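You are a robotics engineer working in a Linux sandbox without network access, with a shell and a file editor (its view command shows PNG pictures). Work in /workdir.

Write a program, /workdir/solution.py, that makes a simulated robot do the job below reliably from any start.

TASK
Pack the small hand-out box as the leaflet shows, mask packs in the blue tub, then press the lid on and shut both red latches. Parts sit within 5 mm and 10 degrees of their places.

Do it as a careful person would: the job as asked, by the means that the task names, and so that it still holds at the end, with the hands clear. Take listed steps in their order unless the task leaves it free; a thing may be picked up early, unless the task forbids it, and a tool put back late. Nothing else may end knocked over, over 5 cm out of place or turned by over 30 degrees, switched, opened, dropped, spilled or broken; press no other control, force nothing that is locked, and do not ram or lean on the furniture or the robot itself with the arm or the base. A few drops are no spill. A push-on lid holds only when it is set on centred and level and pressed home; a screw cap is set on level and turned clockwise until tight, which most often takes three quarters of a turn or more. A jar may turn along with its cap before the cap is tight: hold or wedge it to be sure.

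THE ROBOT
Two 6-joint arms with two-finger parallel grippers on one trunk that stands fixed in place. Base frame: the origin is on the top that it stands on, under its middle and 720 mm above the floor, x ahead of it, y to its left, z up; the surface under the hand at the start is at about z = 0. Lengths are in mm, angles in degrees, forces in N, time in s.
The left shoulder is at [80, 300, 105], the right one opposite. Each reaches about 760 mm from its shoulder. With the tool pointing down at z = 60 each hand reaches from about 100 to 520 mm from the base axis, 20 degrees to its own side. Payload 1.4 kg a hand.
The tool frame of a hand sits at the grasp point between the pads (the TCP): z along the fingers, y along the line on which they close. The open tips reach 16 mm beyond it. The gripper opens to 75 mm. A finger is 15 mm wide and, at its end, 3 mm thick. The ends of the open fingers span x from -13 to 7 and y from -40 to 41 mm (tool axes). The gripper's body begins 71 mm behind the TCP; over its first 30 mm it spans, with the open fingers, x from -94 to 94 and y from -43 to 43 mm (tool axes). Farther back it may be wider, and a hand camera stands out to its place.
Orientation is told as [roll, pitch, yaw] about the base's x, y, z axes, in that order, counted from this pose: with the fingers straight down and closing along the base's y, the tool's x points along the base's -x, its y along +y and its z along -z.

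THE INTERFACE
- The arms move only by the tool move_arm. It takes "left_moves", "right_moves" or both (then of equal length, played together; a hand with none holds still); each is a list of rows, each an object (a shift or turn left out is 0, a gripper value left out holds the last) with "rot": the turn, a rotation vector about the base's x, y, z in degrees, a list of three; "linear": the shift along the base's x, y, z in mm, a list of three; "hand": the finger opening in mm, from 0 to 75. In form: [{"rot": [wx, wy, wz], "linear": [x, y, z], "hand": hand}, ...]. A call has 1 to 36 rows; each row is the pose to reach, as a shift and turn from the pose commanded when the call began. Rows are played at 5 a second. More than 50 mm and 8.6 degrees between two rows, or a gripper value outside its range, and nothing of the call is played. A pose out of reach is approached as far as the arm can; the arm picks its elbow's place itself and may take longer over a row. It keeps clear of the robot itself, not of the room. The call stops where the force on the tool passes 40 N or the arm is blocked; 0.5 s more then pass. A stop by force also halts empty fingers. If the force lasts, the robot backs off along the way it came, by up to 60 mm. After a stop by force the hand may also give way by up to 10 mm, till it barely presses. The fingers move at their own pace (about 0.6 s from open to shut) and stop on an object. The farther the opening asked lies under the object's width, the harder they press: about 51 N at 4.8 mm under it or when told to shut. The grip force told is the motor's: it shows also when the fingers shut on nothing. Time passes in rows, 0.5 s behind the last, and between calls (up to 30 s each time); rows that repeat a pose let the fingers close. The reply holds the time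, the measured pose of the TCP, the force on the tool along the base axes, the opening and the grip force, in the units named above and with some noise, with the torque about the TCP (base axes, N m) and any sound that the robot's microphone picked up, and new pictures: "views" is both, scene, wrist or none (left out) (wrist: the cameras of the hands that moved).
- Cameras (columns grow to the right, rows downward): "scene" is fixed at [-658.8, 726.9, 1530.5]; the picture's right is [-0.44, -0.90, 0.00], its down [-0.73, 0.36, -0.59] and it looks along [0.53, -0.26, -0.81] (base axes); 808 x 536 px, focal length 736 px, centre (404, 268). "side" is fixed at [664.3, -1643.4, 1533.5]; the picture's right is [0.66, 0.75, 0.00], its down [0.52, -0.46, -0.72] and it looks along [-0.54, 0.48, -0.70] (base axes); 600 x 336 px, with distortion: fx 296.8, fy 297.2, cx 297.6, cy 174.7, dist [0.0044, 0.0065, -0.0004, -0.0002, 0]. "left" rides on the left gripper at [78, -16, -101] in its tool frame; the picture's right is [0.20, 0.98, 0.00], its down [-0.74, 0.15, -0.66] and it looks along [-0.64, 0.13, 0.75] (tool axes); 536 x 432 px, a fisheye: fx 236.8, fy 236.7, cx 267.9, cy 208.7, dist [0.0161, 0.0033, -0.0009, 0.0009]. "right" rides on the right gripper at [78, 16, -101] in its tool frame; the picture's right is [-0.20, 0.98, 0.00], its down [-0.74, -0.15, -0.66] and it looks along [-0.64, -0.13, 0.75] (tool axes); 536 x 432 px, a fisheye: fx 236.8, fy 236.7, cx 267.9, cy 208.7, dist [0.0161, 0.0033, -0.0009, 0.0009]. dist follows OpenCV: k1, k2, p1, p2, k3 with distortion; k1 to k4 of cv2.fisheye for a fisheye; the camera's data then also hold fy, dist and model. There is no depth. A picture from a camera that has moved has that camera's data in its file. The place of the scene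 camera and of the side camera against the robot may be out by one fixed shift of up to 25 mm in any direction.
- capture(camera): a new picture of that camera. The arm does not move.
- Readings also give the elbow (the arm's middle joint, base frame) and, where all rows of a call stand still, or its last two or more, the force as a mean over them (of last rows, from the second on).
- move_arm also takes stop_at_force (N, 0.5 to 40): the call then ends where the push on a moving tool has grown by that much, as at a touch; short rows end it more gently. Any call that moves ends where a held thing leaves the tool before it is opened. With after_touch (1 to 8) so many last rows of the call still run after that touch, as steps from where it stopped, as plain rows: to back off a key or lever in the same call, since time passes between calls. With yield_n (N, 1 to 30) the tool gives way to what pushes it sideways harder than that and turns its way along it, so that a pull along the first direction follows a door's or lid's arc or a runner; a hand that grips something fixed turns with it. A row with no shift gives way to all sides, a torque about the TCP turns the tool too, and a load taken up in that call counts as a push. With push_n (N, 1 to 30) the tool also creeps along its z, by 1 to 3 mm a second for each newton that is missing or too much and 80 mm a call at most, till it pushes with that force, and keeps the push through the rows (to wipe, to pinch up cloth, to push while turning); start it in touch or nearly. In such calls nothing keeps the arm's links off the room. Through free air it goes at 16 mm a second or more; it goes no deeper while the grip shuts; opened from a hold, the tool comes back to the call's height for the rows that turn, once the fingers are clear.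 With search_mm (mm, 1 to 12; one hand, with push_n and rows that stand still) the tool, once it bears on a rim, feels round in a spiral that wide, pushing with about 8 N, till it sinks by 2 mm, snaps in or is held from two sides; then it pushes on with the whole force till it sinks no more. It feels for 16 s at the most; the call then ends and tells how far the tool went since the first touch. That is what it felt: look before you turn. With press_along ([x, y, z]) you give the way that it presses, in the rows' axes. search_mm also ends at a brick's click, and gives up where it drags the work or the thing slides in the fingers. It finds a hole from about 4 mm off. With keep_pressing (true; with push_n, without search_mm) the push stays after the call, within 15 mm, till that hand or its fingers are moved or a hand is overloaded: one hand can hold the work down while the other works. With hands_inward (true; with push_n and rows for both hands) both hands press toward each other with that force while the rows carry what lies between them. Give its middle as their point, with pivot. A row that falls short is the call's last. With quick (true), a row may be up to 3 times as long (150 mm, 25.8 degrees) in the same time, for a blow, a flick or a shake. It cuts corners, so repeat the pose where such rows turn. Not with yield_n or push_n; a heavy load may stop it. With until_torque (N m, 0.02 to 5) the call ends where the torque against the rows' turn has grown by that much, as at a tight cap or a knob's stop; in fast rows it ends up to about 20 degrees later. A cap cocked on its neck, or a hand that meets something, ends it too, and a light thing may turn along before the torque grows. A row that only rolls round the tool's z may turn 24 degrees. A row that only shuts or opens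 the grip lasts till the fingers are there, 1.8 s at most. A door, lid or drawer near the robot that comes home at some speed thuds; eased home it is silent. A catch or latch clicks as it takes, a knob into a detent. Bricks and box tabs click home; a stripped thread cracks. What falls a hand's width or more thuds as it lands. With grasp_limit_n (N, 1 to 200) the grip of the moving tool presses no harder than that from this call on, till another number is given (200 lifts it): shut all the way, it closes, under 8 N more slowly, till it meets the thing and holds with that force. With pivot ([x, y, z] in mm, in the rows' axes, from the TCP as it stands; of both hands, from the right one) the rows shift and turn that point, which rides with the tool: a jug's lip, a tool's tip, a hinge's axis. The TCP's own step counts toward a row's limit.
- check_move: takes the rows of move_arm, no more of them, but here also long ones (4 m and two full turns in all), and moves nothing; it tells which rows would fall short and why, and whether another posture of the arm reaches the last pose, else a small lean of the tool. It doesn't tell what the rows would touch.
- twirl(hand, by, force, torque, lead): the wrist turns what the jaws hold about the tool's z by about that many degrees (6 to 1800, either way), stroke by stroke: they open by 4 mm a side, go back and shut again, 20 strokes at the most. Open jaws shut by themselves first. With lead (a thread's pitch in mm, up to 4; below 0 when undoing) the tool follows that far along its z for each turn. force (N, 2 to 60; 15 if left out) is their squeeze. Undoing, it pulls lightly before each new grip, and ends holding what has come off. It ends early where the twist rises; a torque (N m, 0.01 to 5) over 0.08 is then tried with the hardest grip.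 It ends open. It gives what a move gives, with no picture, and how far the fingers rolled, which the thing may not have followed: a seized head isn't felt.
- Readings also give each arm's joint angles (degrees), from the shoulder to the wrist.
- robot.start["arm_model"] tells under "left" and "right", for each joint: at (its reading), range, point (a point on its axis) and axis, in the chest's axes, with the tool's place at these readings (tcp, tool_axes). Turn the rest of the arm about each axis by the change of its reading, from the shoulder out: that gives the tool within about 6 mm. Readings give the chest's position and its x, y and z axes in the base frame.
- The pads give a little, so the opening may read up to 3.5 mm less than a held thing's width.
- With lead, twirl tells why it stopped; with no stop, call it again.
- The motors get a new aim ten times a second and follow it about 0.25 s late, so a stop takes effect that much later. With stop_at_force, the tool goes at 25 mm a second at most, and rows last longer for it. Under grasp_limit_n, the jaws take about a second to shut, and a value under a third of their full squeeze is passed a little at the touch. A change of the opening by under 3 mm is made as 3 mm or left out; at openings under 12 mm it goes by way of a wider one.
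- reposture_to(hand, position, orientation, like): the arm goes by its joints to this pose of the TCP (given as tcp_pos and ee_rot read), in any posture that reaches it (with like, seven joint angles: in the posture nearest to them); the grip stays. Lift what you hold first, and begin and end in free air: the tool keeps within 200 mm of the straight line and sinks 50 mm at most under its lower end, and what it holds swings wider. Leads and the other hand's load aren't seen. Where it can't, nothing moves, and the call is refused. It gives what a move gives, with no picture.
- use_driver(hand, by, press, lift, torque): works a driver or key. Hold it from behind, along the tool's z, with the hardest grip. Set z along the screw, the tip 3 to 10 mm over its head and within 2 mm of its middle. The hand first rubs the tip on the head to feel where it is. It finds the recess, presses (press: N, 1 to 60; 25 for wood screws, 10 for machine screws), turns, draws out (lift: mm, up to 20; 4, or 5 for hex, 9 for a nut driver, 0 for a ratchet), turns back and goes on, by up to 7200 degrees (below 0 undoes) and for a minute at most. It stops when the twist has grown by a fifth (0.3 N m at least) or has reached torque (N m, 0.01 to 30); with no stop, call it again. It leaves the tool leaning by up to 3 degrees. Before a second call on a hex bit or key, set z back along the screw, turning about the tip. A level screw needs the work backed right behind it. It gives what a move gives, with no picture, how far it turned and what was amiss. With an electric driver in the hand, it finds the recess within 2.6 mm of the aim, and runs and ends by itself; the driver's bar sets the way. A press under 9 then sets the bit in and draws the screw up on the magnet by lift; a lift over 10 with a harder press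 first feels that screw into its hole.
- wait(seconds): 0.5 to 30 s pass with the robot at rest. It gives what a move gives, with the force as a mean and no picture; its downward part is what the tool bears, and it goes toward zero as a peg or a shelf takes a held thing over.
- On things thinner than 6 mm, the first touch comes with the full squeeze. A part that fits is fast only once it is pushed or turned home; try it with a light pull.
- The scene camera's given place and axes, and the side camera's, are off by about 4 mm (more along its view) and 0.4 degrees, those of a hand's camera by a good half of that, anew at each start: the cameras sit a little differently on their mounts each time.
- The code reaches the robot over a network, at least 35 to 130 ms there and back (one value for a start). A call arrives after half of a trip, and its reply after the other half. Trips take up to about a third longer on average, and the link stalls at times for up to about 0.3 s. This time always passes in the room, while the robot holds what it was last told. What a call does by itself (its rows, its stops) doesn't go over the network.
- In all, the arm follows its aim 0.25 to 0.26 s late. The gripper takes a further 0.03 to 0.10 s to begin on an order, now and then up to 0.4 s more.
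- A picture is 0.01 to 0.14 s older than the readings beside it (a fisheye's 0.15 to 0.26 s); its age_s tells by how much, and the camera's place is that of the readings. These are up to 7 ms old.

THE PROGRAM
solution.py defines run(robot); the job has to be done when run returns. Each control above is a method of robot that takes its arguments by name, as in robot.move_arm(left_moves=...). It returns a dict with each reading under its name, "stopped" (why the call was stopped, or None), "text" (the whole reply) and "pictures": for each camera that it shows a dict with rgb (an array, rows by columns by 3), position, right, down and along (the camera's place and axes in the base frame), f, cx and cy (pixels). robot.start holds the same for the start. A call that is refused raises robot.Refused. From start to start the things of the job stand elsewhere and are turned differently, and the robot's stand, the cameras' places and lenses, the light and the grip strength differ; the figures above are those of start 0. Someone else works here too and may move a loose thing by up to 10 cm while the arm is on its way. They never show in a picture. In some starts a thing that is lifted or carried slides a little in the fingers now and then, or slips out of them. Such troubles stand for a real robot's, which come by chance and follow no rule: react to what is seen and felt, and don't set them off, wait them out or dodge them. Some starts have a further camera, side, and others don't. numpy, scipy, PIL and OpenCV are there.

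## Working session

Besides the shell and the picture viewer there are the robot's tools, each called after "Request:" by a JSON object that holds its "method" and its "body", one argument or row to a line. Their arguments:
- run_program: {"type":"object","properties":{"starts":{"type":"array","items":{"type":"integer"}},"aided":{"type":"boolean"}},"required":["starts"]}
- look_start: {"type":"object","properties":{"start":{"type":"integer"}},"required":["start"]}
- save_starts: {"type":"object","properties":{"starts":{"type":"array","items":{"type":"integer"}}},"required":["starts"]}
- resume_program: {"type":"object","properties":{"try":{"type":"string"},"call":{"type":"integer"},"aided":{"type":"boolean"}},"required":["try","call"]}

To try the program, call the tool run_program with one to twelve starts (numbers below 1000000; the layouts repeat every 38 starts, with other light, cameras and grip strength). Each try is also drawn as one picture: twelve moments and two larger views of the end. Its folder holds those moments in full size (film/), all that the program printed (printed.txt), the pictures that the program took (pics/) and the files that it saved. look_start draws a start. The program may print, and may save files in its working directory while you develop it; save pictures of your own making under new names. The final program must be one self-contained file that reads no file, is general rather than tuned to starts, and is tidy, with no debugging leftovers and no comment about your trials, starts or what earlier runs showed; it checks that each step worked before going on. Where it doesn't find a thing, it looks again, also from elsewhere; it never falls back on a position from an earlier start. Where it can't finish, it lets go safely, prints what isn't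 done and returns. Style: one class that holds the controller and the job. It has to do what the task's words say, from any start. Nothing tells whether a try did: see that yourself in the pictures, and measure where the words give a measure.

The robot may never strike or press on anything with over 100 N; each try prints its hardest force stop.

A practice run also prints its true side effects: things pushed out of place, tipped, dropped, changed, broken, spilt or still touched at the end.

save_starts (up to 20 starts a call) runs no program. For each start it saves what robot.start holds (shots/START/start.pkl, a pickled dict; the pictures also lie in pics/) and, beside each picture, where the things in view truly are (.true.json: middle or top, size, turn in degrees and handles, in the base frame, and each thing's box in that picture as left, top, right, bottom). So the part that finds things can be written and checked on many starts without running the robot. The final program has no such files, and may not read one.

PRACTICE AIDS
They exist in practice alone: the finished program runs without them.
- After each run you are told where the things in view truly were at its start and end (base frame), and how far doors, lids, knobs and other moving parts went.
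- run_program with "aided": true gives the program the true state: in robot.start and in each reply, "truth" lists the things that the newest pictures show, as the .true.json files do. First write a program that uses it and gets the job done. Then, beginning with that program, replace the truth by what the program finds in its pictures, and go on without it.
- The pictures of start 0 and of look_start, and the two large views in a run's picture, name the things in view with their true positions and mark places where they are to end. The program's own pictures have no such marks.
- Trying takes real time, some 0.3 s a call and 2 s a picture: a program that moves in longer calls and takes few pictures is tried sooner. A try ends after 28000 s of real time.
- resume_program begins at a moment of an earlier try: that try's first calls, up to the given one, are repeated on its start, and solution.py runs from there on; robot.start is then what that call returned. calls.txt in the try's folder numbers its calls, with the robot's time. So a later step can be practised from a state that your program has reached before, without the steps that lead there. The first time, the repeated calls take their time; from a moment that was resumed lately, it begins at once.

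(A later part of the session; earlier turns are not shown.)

```bash
cd /workdir/dev; cat see.py
```

```text
from shapes import *

# ---------------------------------------------------------------- pictures

ROWS = 304


def hull(V, eye):
    """Those of the points V that make their outline as seen from eye, in order."""
    d = unit(V.mean(0) - eye)
    u = unit(np.cross(d, (0.31, 0.52, 0.8)))
    Q = (V - eye) @ np.column_stack([u, np.cross(d, u), d])
    order = cv2.convexHull((1000 * Q[:, :2] / np.maximum(Q[:, 2:], 1)).astype(np.float32), returnPoints=False).ravel()
    return np.r_[order, order[0]]


def spread(V, order, step):
    """Evenly spaced places along a polyline: the two ends of each one's segment and its share of it."""
    a, b = order[:-1], order[1:]
    length = norm(V[b] - V[a])
    run = np.r_[0, np.cumsum(length)]
    n = max(1, int(run[-1] / step))
    s = (np.arange(n) + 0.5) * run[-1] / n
    k = np.searchsorted(run, s) - 1
    return a[k], b[k], ((s - run[k]) / length[k])[:, None]


def sample(image, uv):
    uv = uv.astype(np.float32)
    if uv.ndim == 2:
        return sample(image, uv[:, None])[:, 0]
    return cv2.remap(image, uv[..., 0], uv[..., 1], cv2.INTER_LINEAR, borderMode=cv2.BORDER_CONSTANT)


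def ramp(x, low, high):
    return np.clip((x - low) / (high - low), 0, 1)


class Shot:
    """A hand camera's picture: its lens, its colour maps and the arm's readings."""

    def __init__(self, hand, reply):
        pic = reply['pictures'][hand]
        self.hand, self.width = hand, reply[hand + '_width']
        self.q = ik(hand, read_pose(reply, hand))
        self.focal, self.centre = np.array([pic['f'], pic['fy']]), np.array([pic['cx'], pic['cy']])
        self.dist = np.r_[np.array(pic['dist'])[::-1], 1]
        self.rgb = pic['rgb'][:ROWS]
        self.slack = np.zeros(6)
        self.T = self.tool = self.clear = self.maps = self.patches = None

    def pixels(self, Q):
        r = np.hypot(Q[..., 0], Q[..., 1]) + 1e-9
        angle = np.arctan2(r, Q[..., 2])
        bent = angle * np.polyval(self.dist, np.minimum(angle * angle, 2.5))
        return Q[..., :2] * (bent / r)[..., None] * self.focal + self.centre

    def project(self, P):
        return self.pixels((P - self.T[:3, 3]) @ self.T[:3, :3])

    def sees(self, uv):
        return sample(self.clear, uv) > 0.9

    def mask_hand(self):
        """Marks the pixels that lie in the lens's circle and not on the hand."""
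        hidden = np.zeros(self.rgb.shape[:2], np.uint8)
        eye = apply(inv(self.tool), self.T[:3, 3])
        for V in [finger(self.width, s, k) for s in (1, -1) for k in range(3)] + [corners(slab(-90, 10, -48, 48, -75, -60))]:
            a, b, f = spread(V, hull(V, eye), 2.0)
            cv2.fillPoly(hidden, [self.project(apply(self.tool, V[a] + (V[b] - V[a]) * f)).astype(np.int32)], 1)
        clear = np.zeros_like(hidden)
        cv2.circle(clear, tuple(self.centre.astype(int)), 260, 1, -1)
        clear[:2] = clear[-2:] = 0
        self.clear = (clear * (1 - cv2.dilate(hidden, np.ones((9, 9), np.uint8)))).astype(np.float32)

    def table_colours(self):
        x, y = np.meshgrid(np.arange(100, 520, 12.0), np.arange(-450, 600, 12.0))
        uv = self.project(np.c_[x.ravel(), y.ravel(), np.zeros(x.size)])
        uv = uv[self.sees(uv)]
        return sample(cv2.blur(self.rgb, (3, 3)), uv).astype(float) if len(uv) else np.zeros((0, 3))

    def develop(self, tint):
        """Contrast maps to find edges in, and maps of how much each pixel looks like each kind of thing."""
        image = cv2.GaussianBlur(self.rgb.astype(np.float32), (0, 0), 0.7) / tint.astype(np.float32)
        level = np.percentile(image.mean(2)[self.clear > 0], 75)
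        R, G, B = cv2.split(image / np.float32(level))
        Y = (R + G + B) / 3
        near, wide = cv2.GaussianBlur(Y, (0, 0), 3) + 0.1, cv2.GaussianBlur(Y, (0, 0), 10) + 0.1
        self.maps = [Y / wide, (G - R - 2 * np.maximum(B - G, 0)) / near, (B - R) / near, (R - B) / near, (R - G) / near,
                     -Y / wide, 3 * Y / wide]
        self.tones = np.dstack([R, G, B]) / near[..., None]
        u, v = (R - G) / (Y + 0.05), (G - B) / (Y + 0.05)
        blue = ramp(-u, 0.08, 0.22) * ramp(-v, 0.03, 0.13)
        self.hues = {GREEN: ramp(-u, 0.15, 0.35) * ramp(v, 0, 0.12), BLUE: blue, DARK: blue,
                     ORANGE: ramp(u, 0.25, 0.45) * ramp(v, 0.17, 0.32), RED: ramp(R - G - Y / 10, 0.02, 0.1) * ramp(0.4 * u - v, 0.02, 0.08)}
        lights = {GREEN: ramp(Y, 0.15, 0.3), BLUE: ramp(Y, 0.4, 0.6), DARK: ramp(-Y, -0.65, -0.45), ORANGE: ramp(Y, 0.25, 0.45), RED: 1}
        self.patches = {colour: self.hues[colour] * light for colour, light in lights.items()}

    def contrast(self, colour, uv, n, half, offsets):
        """How much each offset along n looks like the end of a patch of that colour or, with a half width, like a bright strip."""
        def at(o):
            return uv[:, None] + n[:, None] * o[..., None]

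        def fall(image, o):
            return sample(image, at(o - 0.8)) - sample(image, at(o + 0.8))

        offsets, image = np.broadcast_to(offsets, (len(uv), len(offsets))), self.maps[colour]
        if half.max() > 0:
            half = np.maximum(half, 1.2)[:, None]
            return np.sqrt(np.maximum(fall(image, offsets + half), 0) * np.maximum(-fall(image, offsets - half), 0))
        found = np.maximum(fall(image, offsets), 0)
        if colour in self.hues and colour != DARK:
            found += 0.35 * norm(fall(self.tones, offsets)) * sample(self.hues[colour], at(offsets - 2.2))
        return found


# ---------------------------------------------------------------- what is where

# An arm's errors: joint zeros, shift and tilt of its foot, the camera's mount, sag, joint gains.
ARM_SPREAD = np.array([1, 1, 1.2, 4, 3, 2.5] + [15, 10, 10, 0.7, 0.8] + [2.6, 2.6, 2.6, 0.25, 0.25, 0.25] + [0.1, 0.1, 0.35] + [0.006] * 6)
ARM_MEAN = np.array([0, 0.4, -0.6, 0, 0, 0] + [0, 0, -2, 0, -0.7] + [0, 0, 0, -0.1, -0.2, 0] + [-0.03, 0.03, 0.3]
                    + [-0.004, -0.001, 0.006, -0.002, 0.005, -0.001])
# What changes in them from one posture to the next.
ARM_DRIFT = np.array([0.06, 0.06, 0.08, 0.15, 0.15, 0.15] + [0.4, 0.4, 0.3] + [0] * 17)
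MOUNT = slice(11, 17)
NA = len(ARM_SPREAD)
SLACK = np.array([0.5, 0.5, 0.5, 0.15, 0.15, 0.15])
STANDING = np.array([12, 12, 0.3, 0.15, 0.15, 8])
EDGE_NOISE = 1.3


def joint_terms(q):
    """How each of the zeros, sags and gains bears on each joint."""
    lean, fore, pitch = np.radians([q[1], q[1] + q[2] - 90, q[1] + q[2] + q[3] - 180])
    wrist = -1.7 * np.sin(pitch)
    elbow = 4.9 * np.cos(fore - 0.24) + wrist
    sag = np.zeros((6, 3))
    sag[1, 0], sag[2, 1], sag[3, 2] = 8.5 * np.sin(lean) + elbow - 8.5, elbow - 5, wrist
    return np.hstack([np.eye(6), np.zeros((6, 11)), sag, np.diag(q - (0, 25, 73, 80, 90, 0))])


def pivoted(T, about):
    """The nudges of T for shifts and for turns about a point, as columns."""
    A = np.eye(6)
    A[:3, 3:] = np.radians(np.cross(np.eye(3), T[:3, 3] - about)).T
    return A


class Thing:
    """Something of the job. T is its pose in the base frame, or in the tool frame of its holder."""

    def __init__(self, kind, T):
        self.kind, self.T = kind, T
        self.holder = self.grip = None
        self.packed = self.knocked = False
        self.marks, self.solids, self.clear_solids = MARKS[kind], SOLIDS[kind], CLEAR_SOLIDS.get(kind, [])
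        self.bounds, self.tries = BOUNDS[kind], dict.fromkeys(SIDE, 0)

    def swings(self):
        """Whether it may turn between the pads. Small things only slide down, unless they have met something."""
        return self.knocked or self.kind in ('tub', 'lid')

    def play(self):
        """How much it is likely to move between the pads from one look to the next."""
        return np.array((1.2, 0.2, 1.4, 0.3, 1.4, 0.3) if self.swings() else (0.25, 0.1, 1.4, 0.15, 0.5, 0.15))


class Scene:
    """One joint estimate of the arms' errors and the things' poses, fitted to edges in the pictures."""

    def __init__(self, start):
        self.errors = {hand: ARM_MEAN for hand in SIDE}
        self.mount, self.tint, self.greys = {}, {}, {hand: [] for hand in SIDE}
        for hand in SIDE:
            pic = start['pictures'][hand]
            axes = Rotation.from_matrix(np.column_stack([pic['right'], pic['down'], pic['along']])).as_matrix()
            self.mount[hand] = inv(read_pose(start, hand)) @ pose(pic['position'], axes)
        self.things = []
        self.cov = np.diag(np.tile(ARM_SPREAD, 2) ** 2)
        for hand in SIDE:
            A = np.zeros((3, 2 * NA))
            A[:, self.columns(hand)] = self.sensitivity(hand, ik(hand, polar(hand, 0, 340, 130)), np.eye(4))[:3]
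            A[:, self.columns(hand)[MOUNT]] = 0
            self.cov = np.linalg.inv(np.linalg.inv(self.cov) + A.T @ A / 5.0 ** 2)

    def columns(self, what):
        if isinstance(what, str):
            return NA * list(SIDE).index(what) + np.arange(NA)
        return 2 * NA + 6 * self.things.index(what) + np.arange(6)

    def add(self, kind, T, spread_=STANDING):
        thing = Thing(kind, T)
        self.things.append(thing)
        self.cov = np.pad(self.cov, (0, 6))
        self.doubt(thing, spread_)
        return thing

    def remove(self, thing):
        columns = self.columns(thing)
        self.cov = np.delete(np.delete(self.cov, columns, 0), columns, 1)
        self.things.remove(thing)

    def doubt(self, what, by, anew=False):
        columns = self.columns(what)
        if anew:
            self.cov[columns] = self.cov[:, columns] = 0
        self.cov[columns, columns] += np.square(by)

    def loosen(self, things, by, about):
        """Allows that the things have moved as one, by a shift and a turn about a point."""
        A = np.zeros((len(self.cov), 6))
        for thing in things:
            A[self.columns(thing)] = pivoted(thing.T, about)
        self.cov = self.cov + (A * np.square(by)) @ A.T

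    def tie(self, thing, frame, place):
        """A thing stands at a place on a frame: it is as level as that, and from now on it moves with the frame."""
        thing.T = nudge(place, np.clip(gap(thing.T, place), -3, 3) * (1, 1, 0, 0, 0, 1))
        A = np.eye(len(self.cov))
        A[self.columns(thing)] = pivoted(thing.T, frame.T[:3, 3]) @ A[self.columns(frame)]
        self.cov = A @ self.cov @ A.T
        self.doubt(thing, (1, 1, 0.3, 0.4, 0.3, 0.7))

    def foot(self, hand):
        e, at = self.errors[hand], pose(shoulder(hand))
        return nudge(at, np.r_[e[6:11], 0]) @ inv(at)

    def true_pose(self, hand, q):
        """Where the tool really is when its joints read q."""
        return self.foot(hand) @ fk(hand, q + joint_terms(q) @ self.errors[hand])

    def joints_for(self, hand, T):
        """What the joints read when the tool really is at T."""
        true = ik(hand, inv(self.foot(hand)) @ T)
        return true - joint_terms(true - self.errors[hand][:6]) @ self.errors[hand]

    def sensitivity(self, hand, q, mount):
        """The nudge of a frame on the tool for each of the arm's errors."""
        terms = joint_terms(q)
        points, axes, tool = chain(hand, q + terms @ self.errors[hand])
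        at, R = apply(tool, mount[:3, 3]), tool[:3, :3]
        A = np.vstack([np.radians(np.cross(axes, at - points)).T, axes.T]) @ terms
        A[:3, 6:9], A[3:5, 9:11] = np.eye(3), np.eye(2)
        A[:3, 9:11] = np.radians(np.cross(np.eye(3)[:2], at - points[0])).T
        A[:3, 11:14] = A[3:, 14:17] = R
        return A

    def aim(self, shot):
        shot.tool = nudge(self.true_pose(shot.hand, shot.q), shot.slack)
        shot.T = shot.tool @ nudge(self.mount[shot.hand], self.errors[shot.hand][MOUNT])

    def shot(self, hand, reply):
        shot = Shot(hand, reply)
        self.aim(shot)
        shot.mask_hand()
        colours = shot.table_colours()
        colours = colours[(colours.min(1) > 50) & (colours.max(1) < 250)]
        self.greys[hand].append(colours[::4] / colours[::4].mean(1, keepdims=True))
        greys = np.vstack(self.greys[hand][:12])
        shot.develop(np.median(greys, 0) if len(greys) > 30 else np.ones(3))
        return shot

    def place(self, thing, shot):
        return shot.tool @ thing.T if thing.holder else thing.T

    def hidden(self, shot, P, owner=None):
        """Which of the points lie behind a solid thing."""
        eye, out = shot.T[:3, 3], np.zeros(len(P), bool)
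        for thing in self.things:
            if thing.holder not in (None, shot.hand):
                continue
            back = inv(self.place(thing, shot))
            boxes, start = np.array(thing.solids + thing.clear_solids * (thing.kind == 'lid')), apply(back, eye)
            ray = apply(back, P) - start + 1e-6
            ends = (boxes[None] - start) / ray[:, None, None]
            enter, leave = ends.min(2).max(2), ends.max(2).min(2)
            own = owner == self.things.index(thing)
            behind = (enter < leave) & (leave > 0) & (enter < (1 - np.where(own, 12, 1) / norm(ray))[:, None])
            behind[own, len(thing.solids):] = False
            out |= behind.any(1)
        return out

    def edges(self, shot, things):
        """Points along the things' marks that the shot can show, with the direction across each mark."""
        eye, parts = shot.T[:3, 3], []
        for thing in things:
            T = self.place(thing, shot)
            local = apply(inv(T), eye)
            if thing.holder not in (None, shot.hand) or norm(local) > (800 if thing.kind == 'box' else 650):
                continue
            for k, (colour, half, V, facing) in enumerate(thing.marks):
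                if half < 0 and shot.width > 1:
                    continue
                order = np.arange(len(V)) if half else hull(V, local)
                a, b, f = spread(V, order, 3.0 if colour == ORANGE or half < 0 else 6.0)
                P = V[a] + (V[b] - V[a]) * f
                across = unit(np.cross(V[b] - V[a], P - local))
                if np.sum(across * (P - V.mean(0))) < 0:
                    across = -across
                part = np.c_[P, apply(T, P), across @ T[:3, :3].T,
                             np.tile((self.things.index(thing), colour, half, k), (len(P), 1)), a, b, f]
                parts.append(part[np.sum(unit(P * facing) * unit(local - P), 1) > 0.36] if facing else part)
        E = np.vstack(parts) if parts else np.zeros((0, 16))
        if len(E):
            E = E[shot.sees(shot.project(E[:, 3:6])) | (E[:, 11] < 0)]
        if len(E):
            E = E[~self.hidden(shot, E[:, 3:6], E[:, 9])]
        uv = shot.project(E[:, 3:6])
        step = shot.project(E[:, 3:6] + E[:, 6:9]) - uv
        return dict(local=E[:, :3], P=E[:, 3:6], across=E[:, 6:9], owner=E[:, 9].astype(int), colour=E[:, 10].astype(int),
                    uv=uv, n=unit(step), scale=norm(step), half=E[:, 11] * norm(step), mark=E[:, 12].astype(int), abf=E[:, 13:])

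    def responses(self, shot, e, offsets):
        out = np.zeros((len(e['uv']), len(offsets)), np.float32)
        for colour, strip in set(zip(e['colour'], e['half'] > 0)):
            k = (e['colour'] == colour) & ((e['half'] > 0) == strip)
            out[k] = shot.contrast(colour, e['uv'][k], e['n'][k], e['half'][k], offsets)
        return out

    def measure(self, shot, things, reach):
        """Each edge point with how far off the picture shows it (pixels) and how clearly."""
        e = self.edges(shot, things)
        offsets = np.arange(-reach, reach + 0.1, 0.5)
        found = self.responses(shot, e, offsets)
        rows, last = np.arange(len(found)), len(offsets) - 2
        k = np.clip(np.argmax(found * np.exp(-(offsets / reach) ** 2), 1), 1, last)
        for _ in range(2):
            k = np.clip(k + np.sign(found[rows, k + 1] - found[rows, k]).clip(0).astype(int) - (found[rows, k - 1] > found[rows, k]), 1, last)
        a, b, c = found[rows, k - 1], found[rows, k], found[rows, k + 1]
        e['off'] = offsets[k] + 0.5 * np.clip(0.5 * (a - c) / np.minimum(a - 2 * b + c, -1e-6), -1, 1)
        e['clarity'] = ramp(b, 0.025, np.where(e['colour'] == GREY, 0.08, 0.16)) * (b >= np.maximum(a, c))
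        e['good'] = e['clarity'] * ramp(np.abs(e['off']) / np.maximum(e['scale'], 1.2), 1.6, 0.8)
        return e

    def slopes(self, e, about):
        """Pixels that each edge point moves across its mark for a nudge about a point."""
        g = e['across'] * e['scale'][:, None]
        return np.hstack([g, np.radians(np.cross(e['P'] - about, g))])

    def jacobian(self, shot, e):
        """Pixels that each edge point moves for each unknown; the last six columns are for the shot's own slack."""
        J = np.zeros((len(e['uv']), len(self.cov) + 6))
        arm = self.columns(shot.hand)
        J[:, arm] = -self.slopes(e, shot.T[:3, 3]) @ self.sensitivity(shot.hand, shot.q, self.mount[shot.hand])
        J[:, -6:] = -self.slopes(e, shot.tool[:3, 3])
        for owner in np.unique(e['owner']):
            thing, k = self.things[owner], np.flatnonzero(e['owner'] == owner)
            slopes = self.slopes(e, self.place(thing, shot)[:3, 3])[k]
            if thing.holder:
                slopes = (slopes.reshape(-1, 3) @ shot.tool[:3, :3]).reshape(-1, 6)
                J[np.ix_(k, np.setdiff1d(np.arange(J.shape[1]), arm[MOUNT]))] = 0
            J[np.ix_(k, self.columns(thing))] = slopes
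        return J

    def shift(self, step):
        for hand in SIDE:
            self.errors[hand] = self.errors[hand] + step[self.columns(hand)]
        for thing in self.things:
            thing.T = nudge(thing.T, step[self.columns(thing)])

    def state(self):
        return dict(self.errors), list(self.things), [thing.T for thing in self.things], self.cov.copy()

    def restore(self, state):
        self.errors, self.things, self.cov = dict(state[0]), list(state[1]), state[3].copy()
        for thing, T in zip(self.things, state[2]):
            thing.T = T

    def seek(self, shot, things):
        """Searches all that is still in doubt for the best match with one picture, and goes there."""
        self.aim(shot)
        e = self.edges(shot, things)
        if len(e['uv']) < 12:
            return
        offsets = np.arange(-40, 40.1, 0.5)
        found = np.minimum(self.responses(shot, e, offsets), np.where(e['colour'] == GREY, 0.15, 0.4)[:, None])
        found = cv2.GaussianBlur(found, (0, 1), 2.5)
        found[:, [0, -1]] = 0
        L = np.linalg.cholesky(self.cov)
        U, S, V = (part[..., :8] if i < 2 else part[:8] for i, part in enumerate(np.linalg.svd(self.jacobian(shot, e)[:, :-6] @ L, False)))
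        rng, rows = np.random.default_rng(0), np.arange(len(found))
        tries = np.vstack([np.zeros(8), rng.normal(size=(5000, 8))])
        for width in 0.55 ** np.arange(1, 8):
            at = np.clip(np.round(2 * (tries @ (U * S).T - offsets[0])).astype(int), 0, len(offsets) - 1)
            best = tries[np.argsort(0.05 * np.sum(tries ** 2, 1) - found[rows, at].sum(1))[:40]]
            tries = np.vstack([best, best[rng.integers(0, 40, 1500)] + rng.normal(size=(1500, 8)) * width])
        self.shift(L @ V.T @ best[0])
        self.aim(shot)

    def fit(self, shots, things, reaches=(5, 4, 3, 3), keep=True):
        """Draws the estimate toward the pictures. With keep, what they tell is also counted as known from now on."""
        prior = np.linalg.inv(self.cov)
        n = len(prior)
        moved = np.concatenate([np.zeros(n)] + [shot.slack for shot in shots])
        for reach in reaches:
            H = np.zeros((len(moved), len(moved)))
            H[:n, :n], H[n:, n:] = prior, np.diag(np.tile(SLACK, len(shots)) ** -2)
            pull = -H @ moved
            for i, shot in enumerate(shots):
                self.aim(shot)
                e = shot.e = self.measure(shot, things, reach)
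                J, k = self.jacobian(shot, e), np.r_[:n, n + 6 * i + np.arange(6)]
                weight = e['w'] = e['clarity'] / (1 + (e['off'] / (0.45 * reach)) ** 2) ** 2 / EDGE_NOISE ** 2
                H[np.ix_(k, k)] += J.T @ (J * weight[:, None])
                pull[k] += J.T @ (weight * e['off'])
            step = np.linalg.solve(H, pull)
            moved += step
            self.shift(step)
            for i, shot in enumerate(shots):
                shot.slack = moved[n + 6 * i:n + 6 * i + 6].copy()
                self.aim(shot)
        if keep:
            self.cov = np.linalg.inv(H)[:n, :n]

    def support(self, shots, thing):
        """The share of a thing's edge points that the pictures bear out, and how many of them they could show."""
        found = [self.measure(shot, [thing], 3) for shot in shots]
        good = np.concatenate([e['good'] for e in found])
        return good.sum() / max(len(good), 1), len(good)

    def snap(self, shots, thing, axes, reaches=(8, 5, 3, 3)):
        """Draws one thing alone toward the pictures. The columns of axes are the nudges that it may take, each as large
        as is likely. Returns how much the pictures speak for the pose that it comes to."""
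        moved = np.zeros(axes.shape[1])
        for reach in reaches:
            H, pull, evidence = np.eye(len(moved)), -moved, 0
            for shot in shots:
                e = self.measure(shot, [thing], reach)
                J = self.slopes(e, self.place(thing, shot)[:3, 3])
                J = (J.reshape(-1, 3) @ (shot.tool[:3, :3] if thing.holder else np.eye(3))).reshape(-1, 6) @ axes
                weight = e['clarity'] / (1 + (e['off'] / (0.45 * reach)) ** 2) ** 2 / EDGE_NOISE ** 2
                H, pull = H + J.T @ (J * weight[:, None]), pull + J.T @ (weight * e['off'])
                evidence += np.sum((e['good'] - 0.45) * np.minimum(e['scale'], 1.5))
            step = np.linalg.solve(H, pull)
            moved, thing.T = moved + step, nudge(thing.T, axes @ step)
        return evidence - 0.5 * moved @ moved
```

```bash
cd /workdir/dev; cat find.py
```

```text
from see import *

# ---------------------------------------------------------------- finding things

CELL = 3.0
GRID = np.stack(np.meshgrid(np.arange(0, 790, CELL), np.arange(-790, 850, CELL), indexing='ij'), -1)
# What each kind shows from above: colour, height, half length, half width.
TOPS = {'mask': (GREEN, 56, 49, 8.5), 'wipes': (BLUE, 54, 46, 10), 'bottle': (ORANGE, 59, 9, 9),
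        'tub': (DARK, 35, 55, 94), 'lid': (RED, 31, 59, 8.5)}
COUNTS = {'tub': 1, 'lid': 1, 'mask': 5, 'wipes': 5, 'bottle': 5}


def plan_view(shots, colour, z, grow=0):
    """One colour's map of the level z, as the shots agree on it."""
    P = np.dstack([GRID, np.full(GRID.shape[:2], z)])
    total, weights = 0, 0.03
    for shot in shots:
        uv, away = shot.project(P), norm(P - shot.T[:3, 3])
        weight = sample(shot.clear, uv) * (300 / np.maximum(away, 250)) ** 2 * (shot.T[2, 3] - z) / away
        patch = sample(shot.patches[colour] * shot.clear, uv)
        if grow:
            patch = cv2.dilate(cv2.blur(patch, (5, 5)), cv2.getStructuringElement(cv2.MORPH_ELLIPSE, (grow, grow)))
        total, weights = total + weight * patch, weights + weight
    return (total / weights).astype(np.float32)


def peaks(scores, yaws, apart, count, least):
    """The best places in a stack of score maps, one map for each yaw."""
    best, which, out = np.max(scores, 0), np.argmax(scores, 0), []
    while len(out) < count and best.max() > least:
        at = np.unravel_index(np.argmax(best), best.shape)
        out.append((best[at], flat(*GRID[at], yaws[which[at]])))
        best[norm(GRID - GRID[at]) < apart] = 0
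    return out


def patch_places(shots, colour, z, length, width, count):
    """Places where a rectangle of one colour stands out at the level z."""
    view, yaws = plan_view(shots, colour, z), np.arange(0, 180, 180 if length == width else 5)
    n = int((np.hypot(length, width) + 12) / CELL)
    around = np.stack(np.meshgrid(*[np.arange(-n, n + 1) * CELL] * 2, indexing='ij'), -1)
    scores = []
    for yaw in yaws:
        outside = np.max(np.abs(around @ rz(yaw)[:2, :2]) - (length, width), -1)
        inner, rim = ramp(-outside, 0, 3), ramp(outside, 1, 4) * (outside < 12)
        scores.append(cv2.filter2D(view, -1, inner / inner.sum() - 0.7 * rim / rim.sum(), borderType=cv2.BORDER_CONSTANT))
    return peaks(scores, yaws, max(min(length, width) + 12, 0.6 * length), count, 0.15)


def box_places(shots):
    """Places with a red latch at either end."""
    view = cv2.GaussianBlur(plan_view(shots, RED, 62, 9), (0, 0), 4)
    yaws = np.arange(0, 180, 2)
    ends = [[sample(view, (GRID - GRID[0, 0] + s * 175 * rz(yaw)[:2, 0])[..., ::-1] / CELL) for s in (1, -1)] for yaw in yaws]
    return peaks([np.sqrt(a * b) for a, b in ends], yaws, 50, 3, 0.1)


class Finder(Scene):
    """A scene that can also find its things."""

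    def richest(self, shots, things):
        for shot in shots:
            self.aim(shot)
        counts = [np.sum(self.edges(shot, things)['scale']) for shot in shots]
        return [shots[i] for i in np.argsort(counts)[::-1] if counts[i] > 0]

    def all(self, kind):
        return [thing for thing in self.things if thing.kind == kind]

    def kit(self):
        """The box and all that is packed in it."""
        return self.all('box') + [thing for thing in self.things if thing.packed]

    def shaken(self, by=1.0):
        """Allows that the box has been nudged, with all that is in it."""
        self.loosen(self.kit(), np.multiply(by, (1, 1, 0, 0, 0, 0.3)), self.kit()[0].T[:3, 3])

    def find_box(self, shots):
        """Finds the box, and with it the greater part of the arms' errors. Tells whether it did."""
        before, tried, box = self.state(), [(0.4, None)], self.all('box')[0]
        for _, T in box_places(shots):
            for turn in (0, 180):
                move = T @ flat(0, 0, turn) @ inv(box.T)
                for thing in self.kit():
                    thing.T = move @ thing.T
                self.shaken(15)
                loose, good = self.cov.copy(), self.richest(shots, [box])[:8]
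                for shot in good:
                    shot.slack = np.zeros(6)
                    self.seek(shot, [box])
                    if shot is good[0]:
                        self.seek(shot, [box])
                    self.fit([shot], [box], (5, 4, 3), keep=self.support([shot], box)[0] > 0.4)
                self.cov = loose
                self.fit(good, [box], (4, 3), keep=False)
                tried.append((self.support(good, box)[0], self.state()) if good else tried[0])
                self.restore(before)
            if max(score for score, _ in tried) > 0.6:
                break
        state = max(tried, key=lambda found: found[0])[1]
        self.restore(state or before)
        for shot in shots:
            shot.slack = np.zeros(6)
            self.aim(shot)
        return state is not None

    def clashes(self, thing):
        """Whether a thing would share table room with another."""
        low, high = thing.bounds
        points = apply(thing.T, low + (high - low) * (0.12 + 0.19 * np.indices((5, 5, 5)).reshape(3, -1).T))
        for other in self.things:
            if other is not thing and not other.holder:
                at = apply(inv(other.T), points)
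                if np.all((at > other.bounds[0]) & (at < other.bounds[1]), 1).any():
                    return True
        return False

    def find(self, shots, kind, level=0.0):
        """Adds the things of a kind that are still missing, as far as the shots show them standing at a level."""
        missing, found = COUNTS[kind] - len(self.all(kind)), []
        colour, z, length, width = TOPS[kind]
        for score, T in patch_places(shots, colour, z + level, length, width, 3 * COUNTS[kind] + 2) if missing else []:
            before = self.state()
            thing = self.add(kind, raised(T, level), STANDING / (2, 2, 1, 1, 1, 2))
            good = [] if self.clashes(thing) else self.richest(shots, [thing])[:5]
            if good:
                slack = [shot.slack for shot in good]
                self.fit(good, [thing], (6, 4, 3), keep=False)
                found.append((score + self.support(good, thing)[0], thing.T, score))
                for shot, old in zip(good, slack):
                    shot.slack = old
            self.restore(before)
        found.sort(key=lambda f: -f[0])
        self.found = (kind, [(round(float(f[2]), 2), round(float(f[0] - f[2]), 2)) for f in found][:missing + 1])  #D
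        for score, T, _ in found:
            if missing and score > 1.2:
                thing = self.add(kind, T)
                if self.clashes(thing):
                    self.remove(thing)
                else:
                    missing -= 1
        for shot in shots:
            self.aim(shot)

    def find_closed(self, shots):
        """Finds the closed box by its lid. Tells whether it did."""
        before, lid = self.state(), self.all('lid')[0]
        self.remove(lid)
        self.find(shots, 'lid', SEAT)
        found = [thing.T @ flat(0, 0, a) for thing in self.all('lid') for a in (0, 180)]
        self.restore(before)
        if found:
            lid.T = min(found, key=lambda T: norm(gap(T, lid.T)))
            self.doubt(lid, STANDING / 2, anew=True)
        return bool(found)

    def match(self, shot, things):
        """Fits the estimate to one picture. Returns for each thing that should show the share of it that does, and how large it is."""
        shot.slack = np.zeros(6)
        self.seek(shot, things)
        self.fit([shot], things)
        e = self.measure(shot, things, 3)
        return {self.things[k]: (e['good'][e['owner'] == k].mean(), np.sum(e['scale'][e['owner'] == k])) for k in np.unique(e['owner'])}

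    def follow(self, shot, unsure):
        """Updates the estimate, but for the unsure things, from a new picture. Returns the things that should show and don't."""
        self.doubt(shot.hand, ARM_DRIFT)
        box, before, things = self.kit()[0], self.state(), [thing for thing in self.things if thing not in unsure]
        shares = self.match(shot, things)
        share, size = shares.get(box, (1, 0))
        if share < 0.55 and size > 60:
            self.restore(before)
            self.shaken(14)
            shaken = self.state()
            if self.match(shot, things).get(box, (0, 0))[0] > share + 0.15:
                before = shaken
            self.restore(before)
            shares = self.match(shot, things)
        lost = [thing for thing, (share, size) in shares.items() if share < 0.3 and size > (60 if thing is box else 14) and not thing.holder]
        shot.shares = shares  #D
        if lost:
            self.restore(before)
            self.match(shot, [thing for thing in things if thing not in lost])
        return lost

    def slid(self, shot, thing):
        """Checks whether a held thing has slid or swung between the pads, and follows it if so."""
        start, at, tried = thing.T, apply(thing.T, thing.grip.at), []
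        swings = range(-48, 49, 8) if thing.swings() else [0]
        for swing, sink in [(0, 0)] + [(a, z) for a in swings for z in (0, 6, 12) if a or z]:
            thing.T = pose(at + UP * sink, ry(swing)) @ pose(-at) @ start
            evidence = self.snap([shot], thing, pivoted(thing.T, at) * 3 * thing.play())
            tried.append((evidence - 3 * bool(swing) - sink / 4, thing.T))
        thing.T = max(tried, key=lambda found: found[0])[1]
        moved = gap(thing.T, start)
        shot.tried = [(round(float(e)), round(gap(T, start)[4])) for e, T in tried]  #D
        if abs(moved[4]) < 5 and norm(moved[:3]) < 4:
            thing.T = start
            return False
        self.doubt(thing, np.full(6, 0.05), anew=True)
        self.loosen([thing], 2 * thing.play(), at)
        return True

    def settle(self, shot, thing, guesses):
        """Takes the pose near one of the guesses that fits the picture best; the first is the likeliest. Tells whether any fits."""
        tried = []
        self.aim(shot)
        for guess in guesses:
            thing.T = guess
            evidence = self.snap([shot], thing, pivoted(guess, guess[:3, 3]) * (2.5, 2.5, 0.7, 2, 1.5, 2))
            tried.append((evidence - 4 * bool(tried), thing.T))
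        thing.T = max(tried, key=lambda found: found[0])[1]
        share, count = self.support([shot], thing)
        shot.tried = [round(float(e)) for e, T in tried], round(float(share), 2), count  #D
        return share > 0.3 or count < 8

    def sight_latch(self, shot, hinge):
        """Where a latch's hinge is, how far the latch is swung up, and the share of it that the picture bears out."""
        def covered(blocks, T):
            mask = np.zeros(shot.clear.shape, np.uint8)
            for block in blocks:
                V = np.vstack([corners(block), corners(block) * (1, 0, 1)])
                cv2.fillConvexPoly(mask, cv2.convexHull((16 * shot.project(apply(T, V))).astype(np.int32)), 1, shift=4)
            return mask > 0

        def match(guess):
            latch = covered(LATCH, hinge @ pose(guess[:3], ry(-guess[3])))
            lid = covered([slab(110, 154, -50, 50, -4, 8)], hinge @ pose(guess[:3]) @ inv(HINGE))[latch]
            red, clear = shot.hues[RED][latch], shot.clear[latch]
            return np.sum((2 * red - 1 + lid * (1 - red)) * clear) - 50 * np.sum(np.log1p((guess[:3] / (2.5, 2.5, 0.8)) ** 2)), clear.sum()

        guesses = [np.array([x, 0, 0, angle], float) for x in range(-36, 37, 4) for angle in range(-12, 91, 11)]
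        found = []
        for best in sorted(guesses, key=lambda guess: -match(guess)[0])[:5]:
            for size in (2, 2, 1, 1, 1, 0.5, 0.5):
                steps = [(x, 0, 0, a) for x in (-1, 0, 1) for a in (-3, 0, 3)] + [(0, 1, 0, 0), (0, -1, 0, 0), (0, 0, 0.5, 0), (0, 0, -0.5, 0)]
                best = max(np.clip(best + size * np.array(steps), (-99, -9, -3, -14), (99, 9, 3, 92)), key=lambda guess: match(guess)[0])
            found.append((*match(best), best))
        score, area, best = max(found, key=lambda f: f[0])
        return hinge @ pose(best[:3]), best[3], (1 + score / max(area, 1)) / 2

    def grasp(self, thing, hand, tool, grip):
        """The pads have closed on a thing: they have centred it and turned it to lie flat on them."""
        T = inv(tool) @ thing.T
        at, across = apply(T, grip.at), T[:3, :3] @ grip.across
        turn = Rotation.align_vectors([(0, np.sign(across[1]), 0)], [across])[0].as_matrix()
        thing.T, thing.holder, thing.grip = pose(at * (1, 0, 1), turn) @ pose(-at) @ T, hand, grip
        self.doubt(thing, np.full(6, 0.05), anew=True)
        self.loosen([thing], (0.6, 0.4, 1.5, 0.5, 1, 0.5), apply(thing.T, grip.at))

    def release(self, thing, tool, doubt):
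        thing.T, thing.holder, thing.knocked = tool @ thing.T, None, False
        self.doubt(thing, doubt, anew=True)
```

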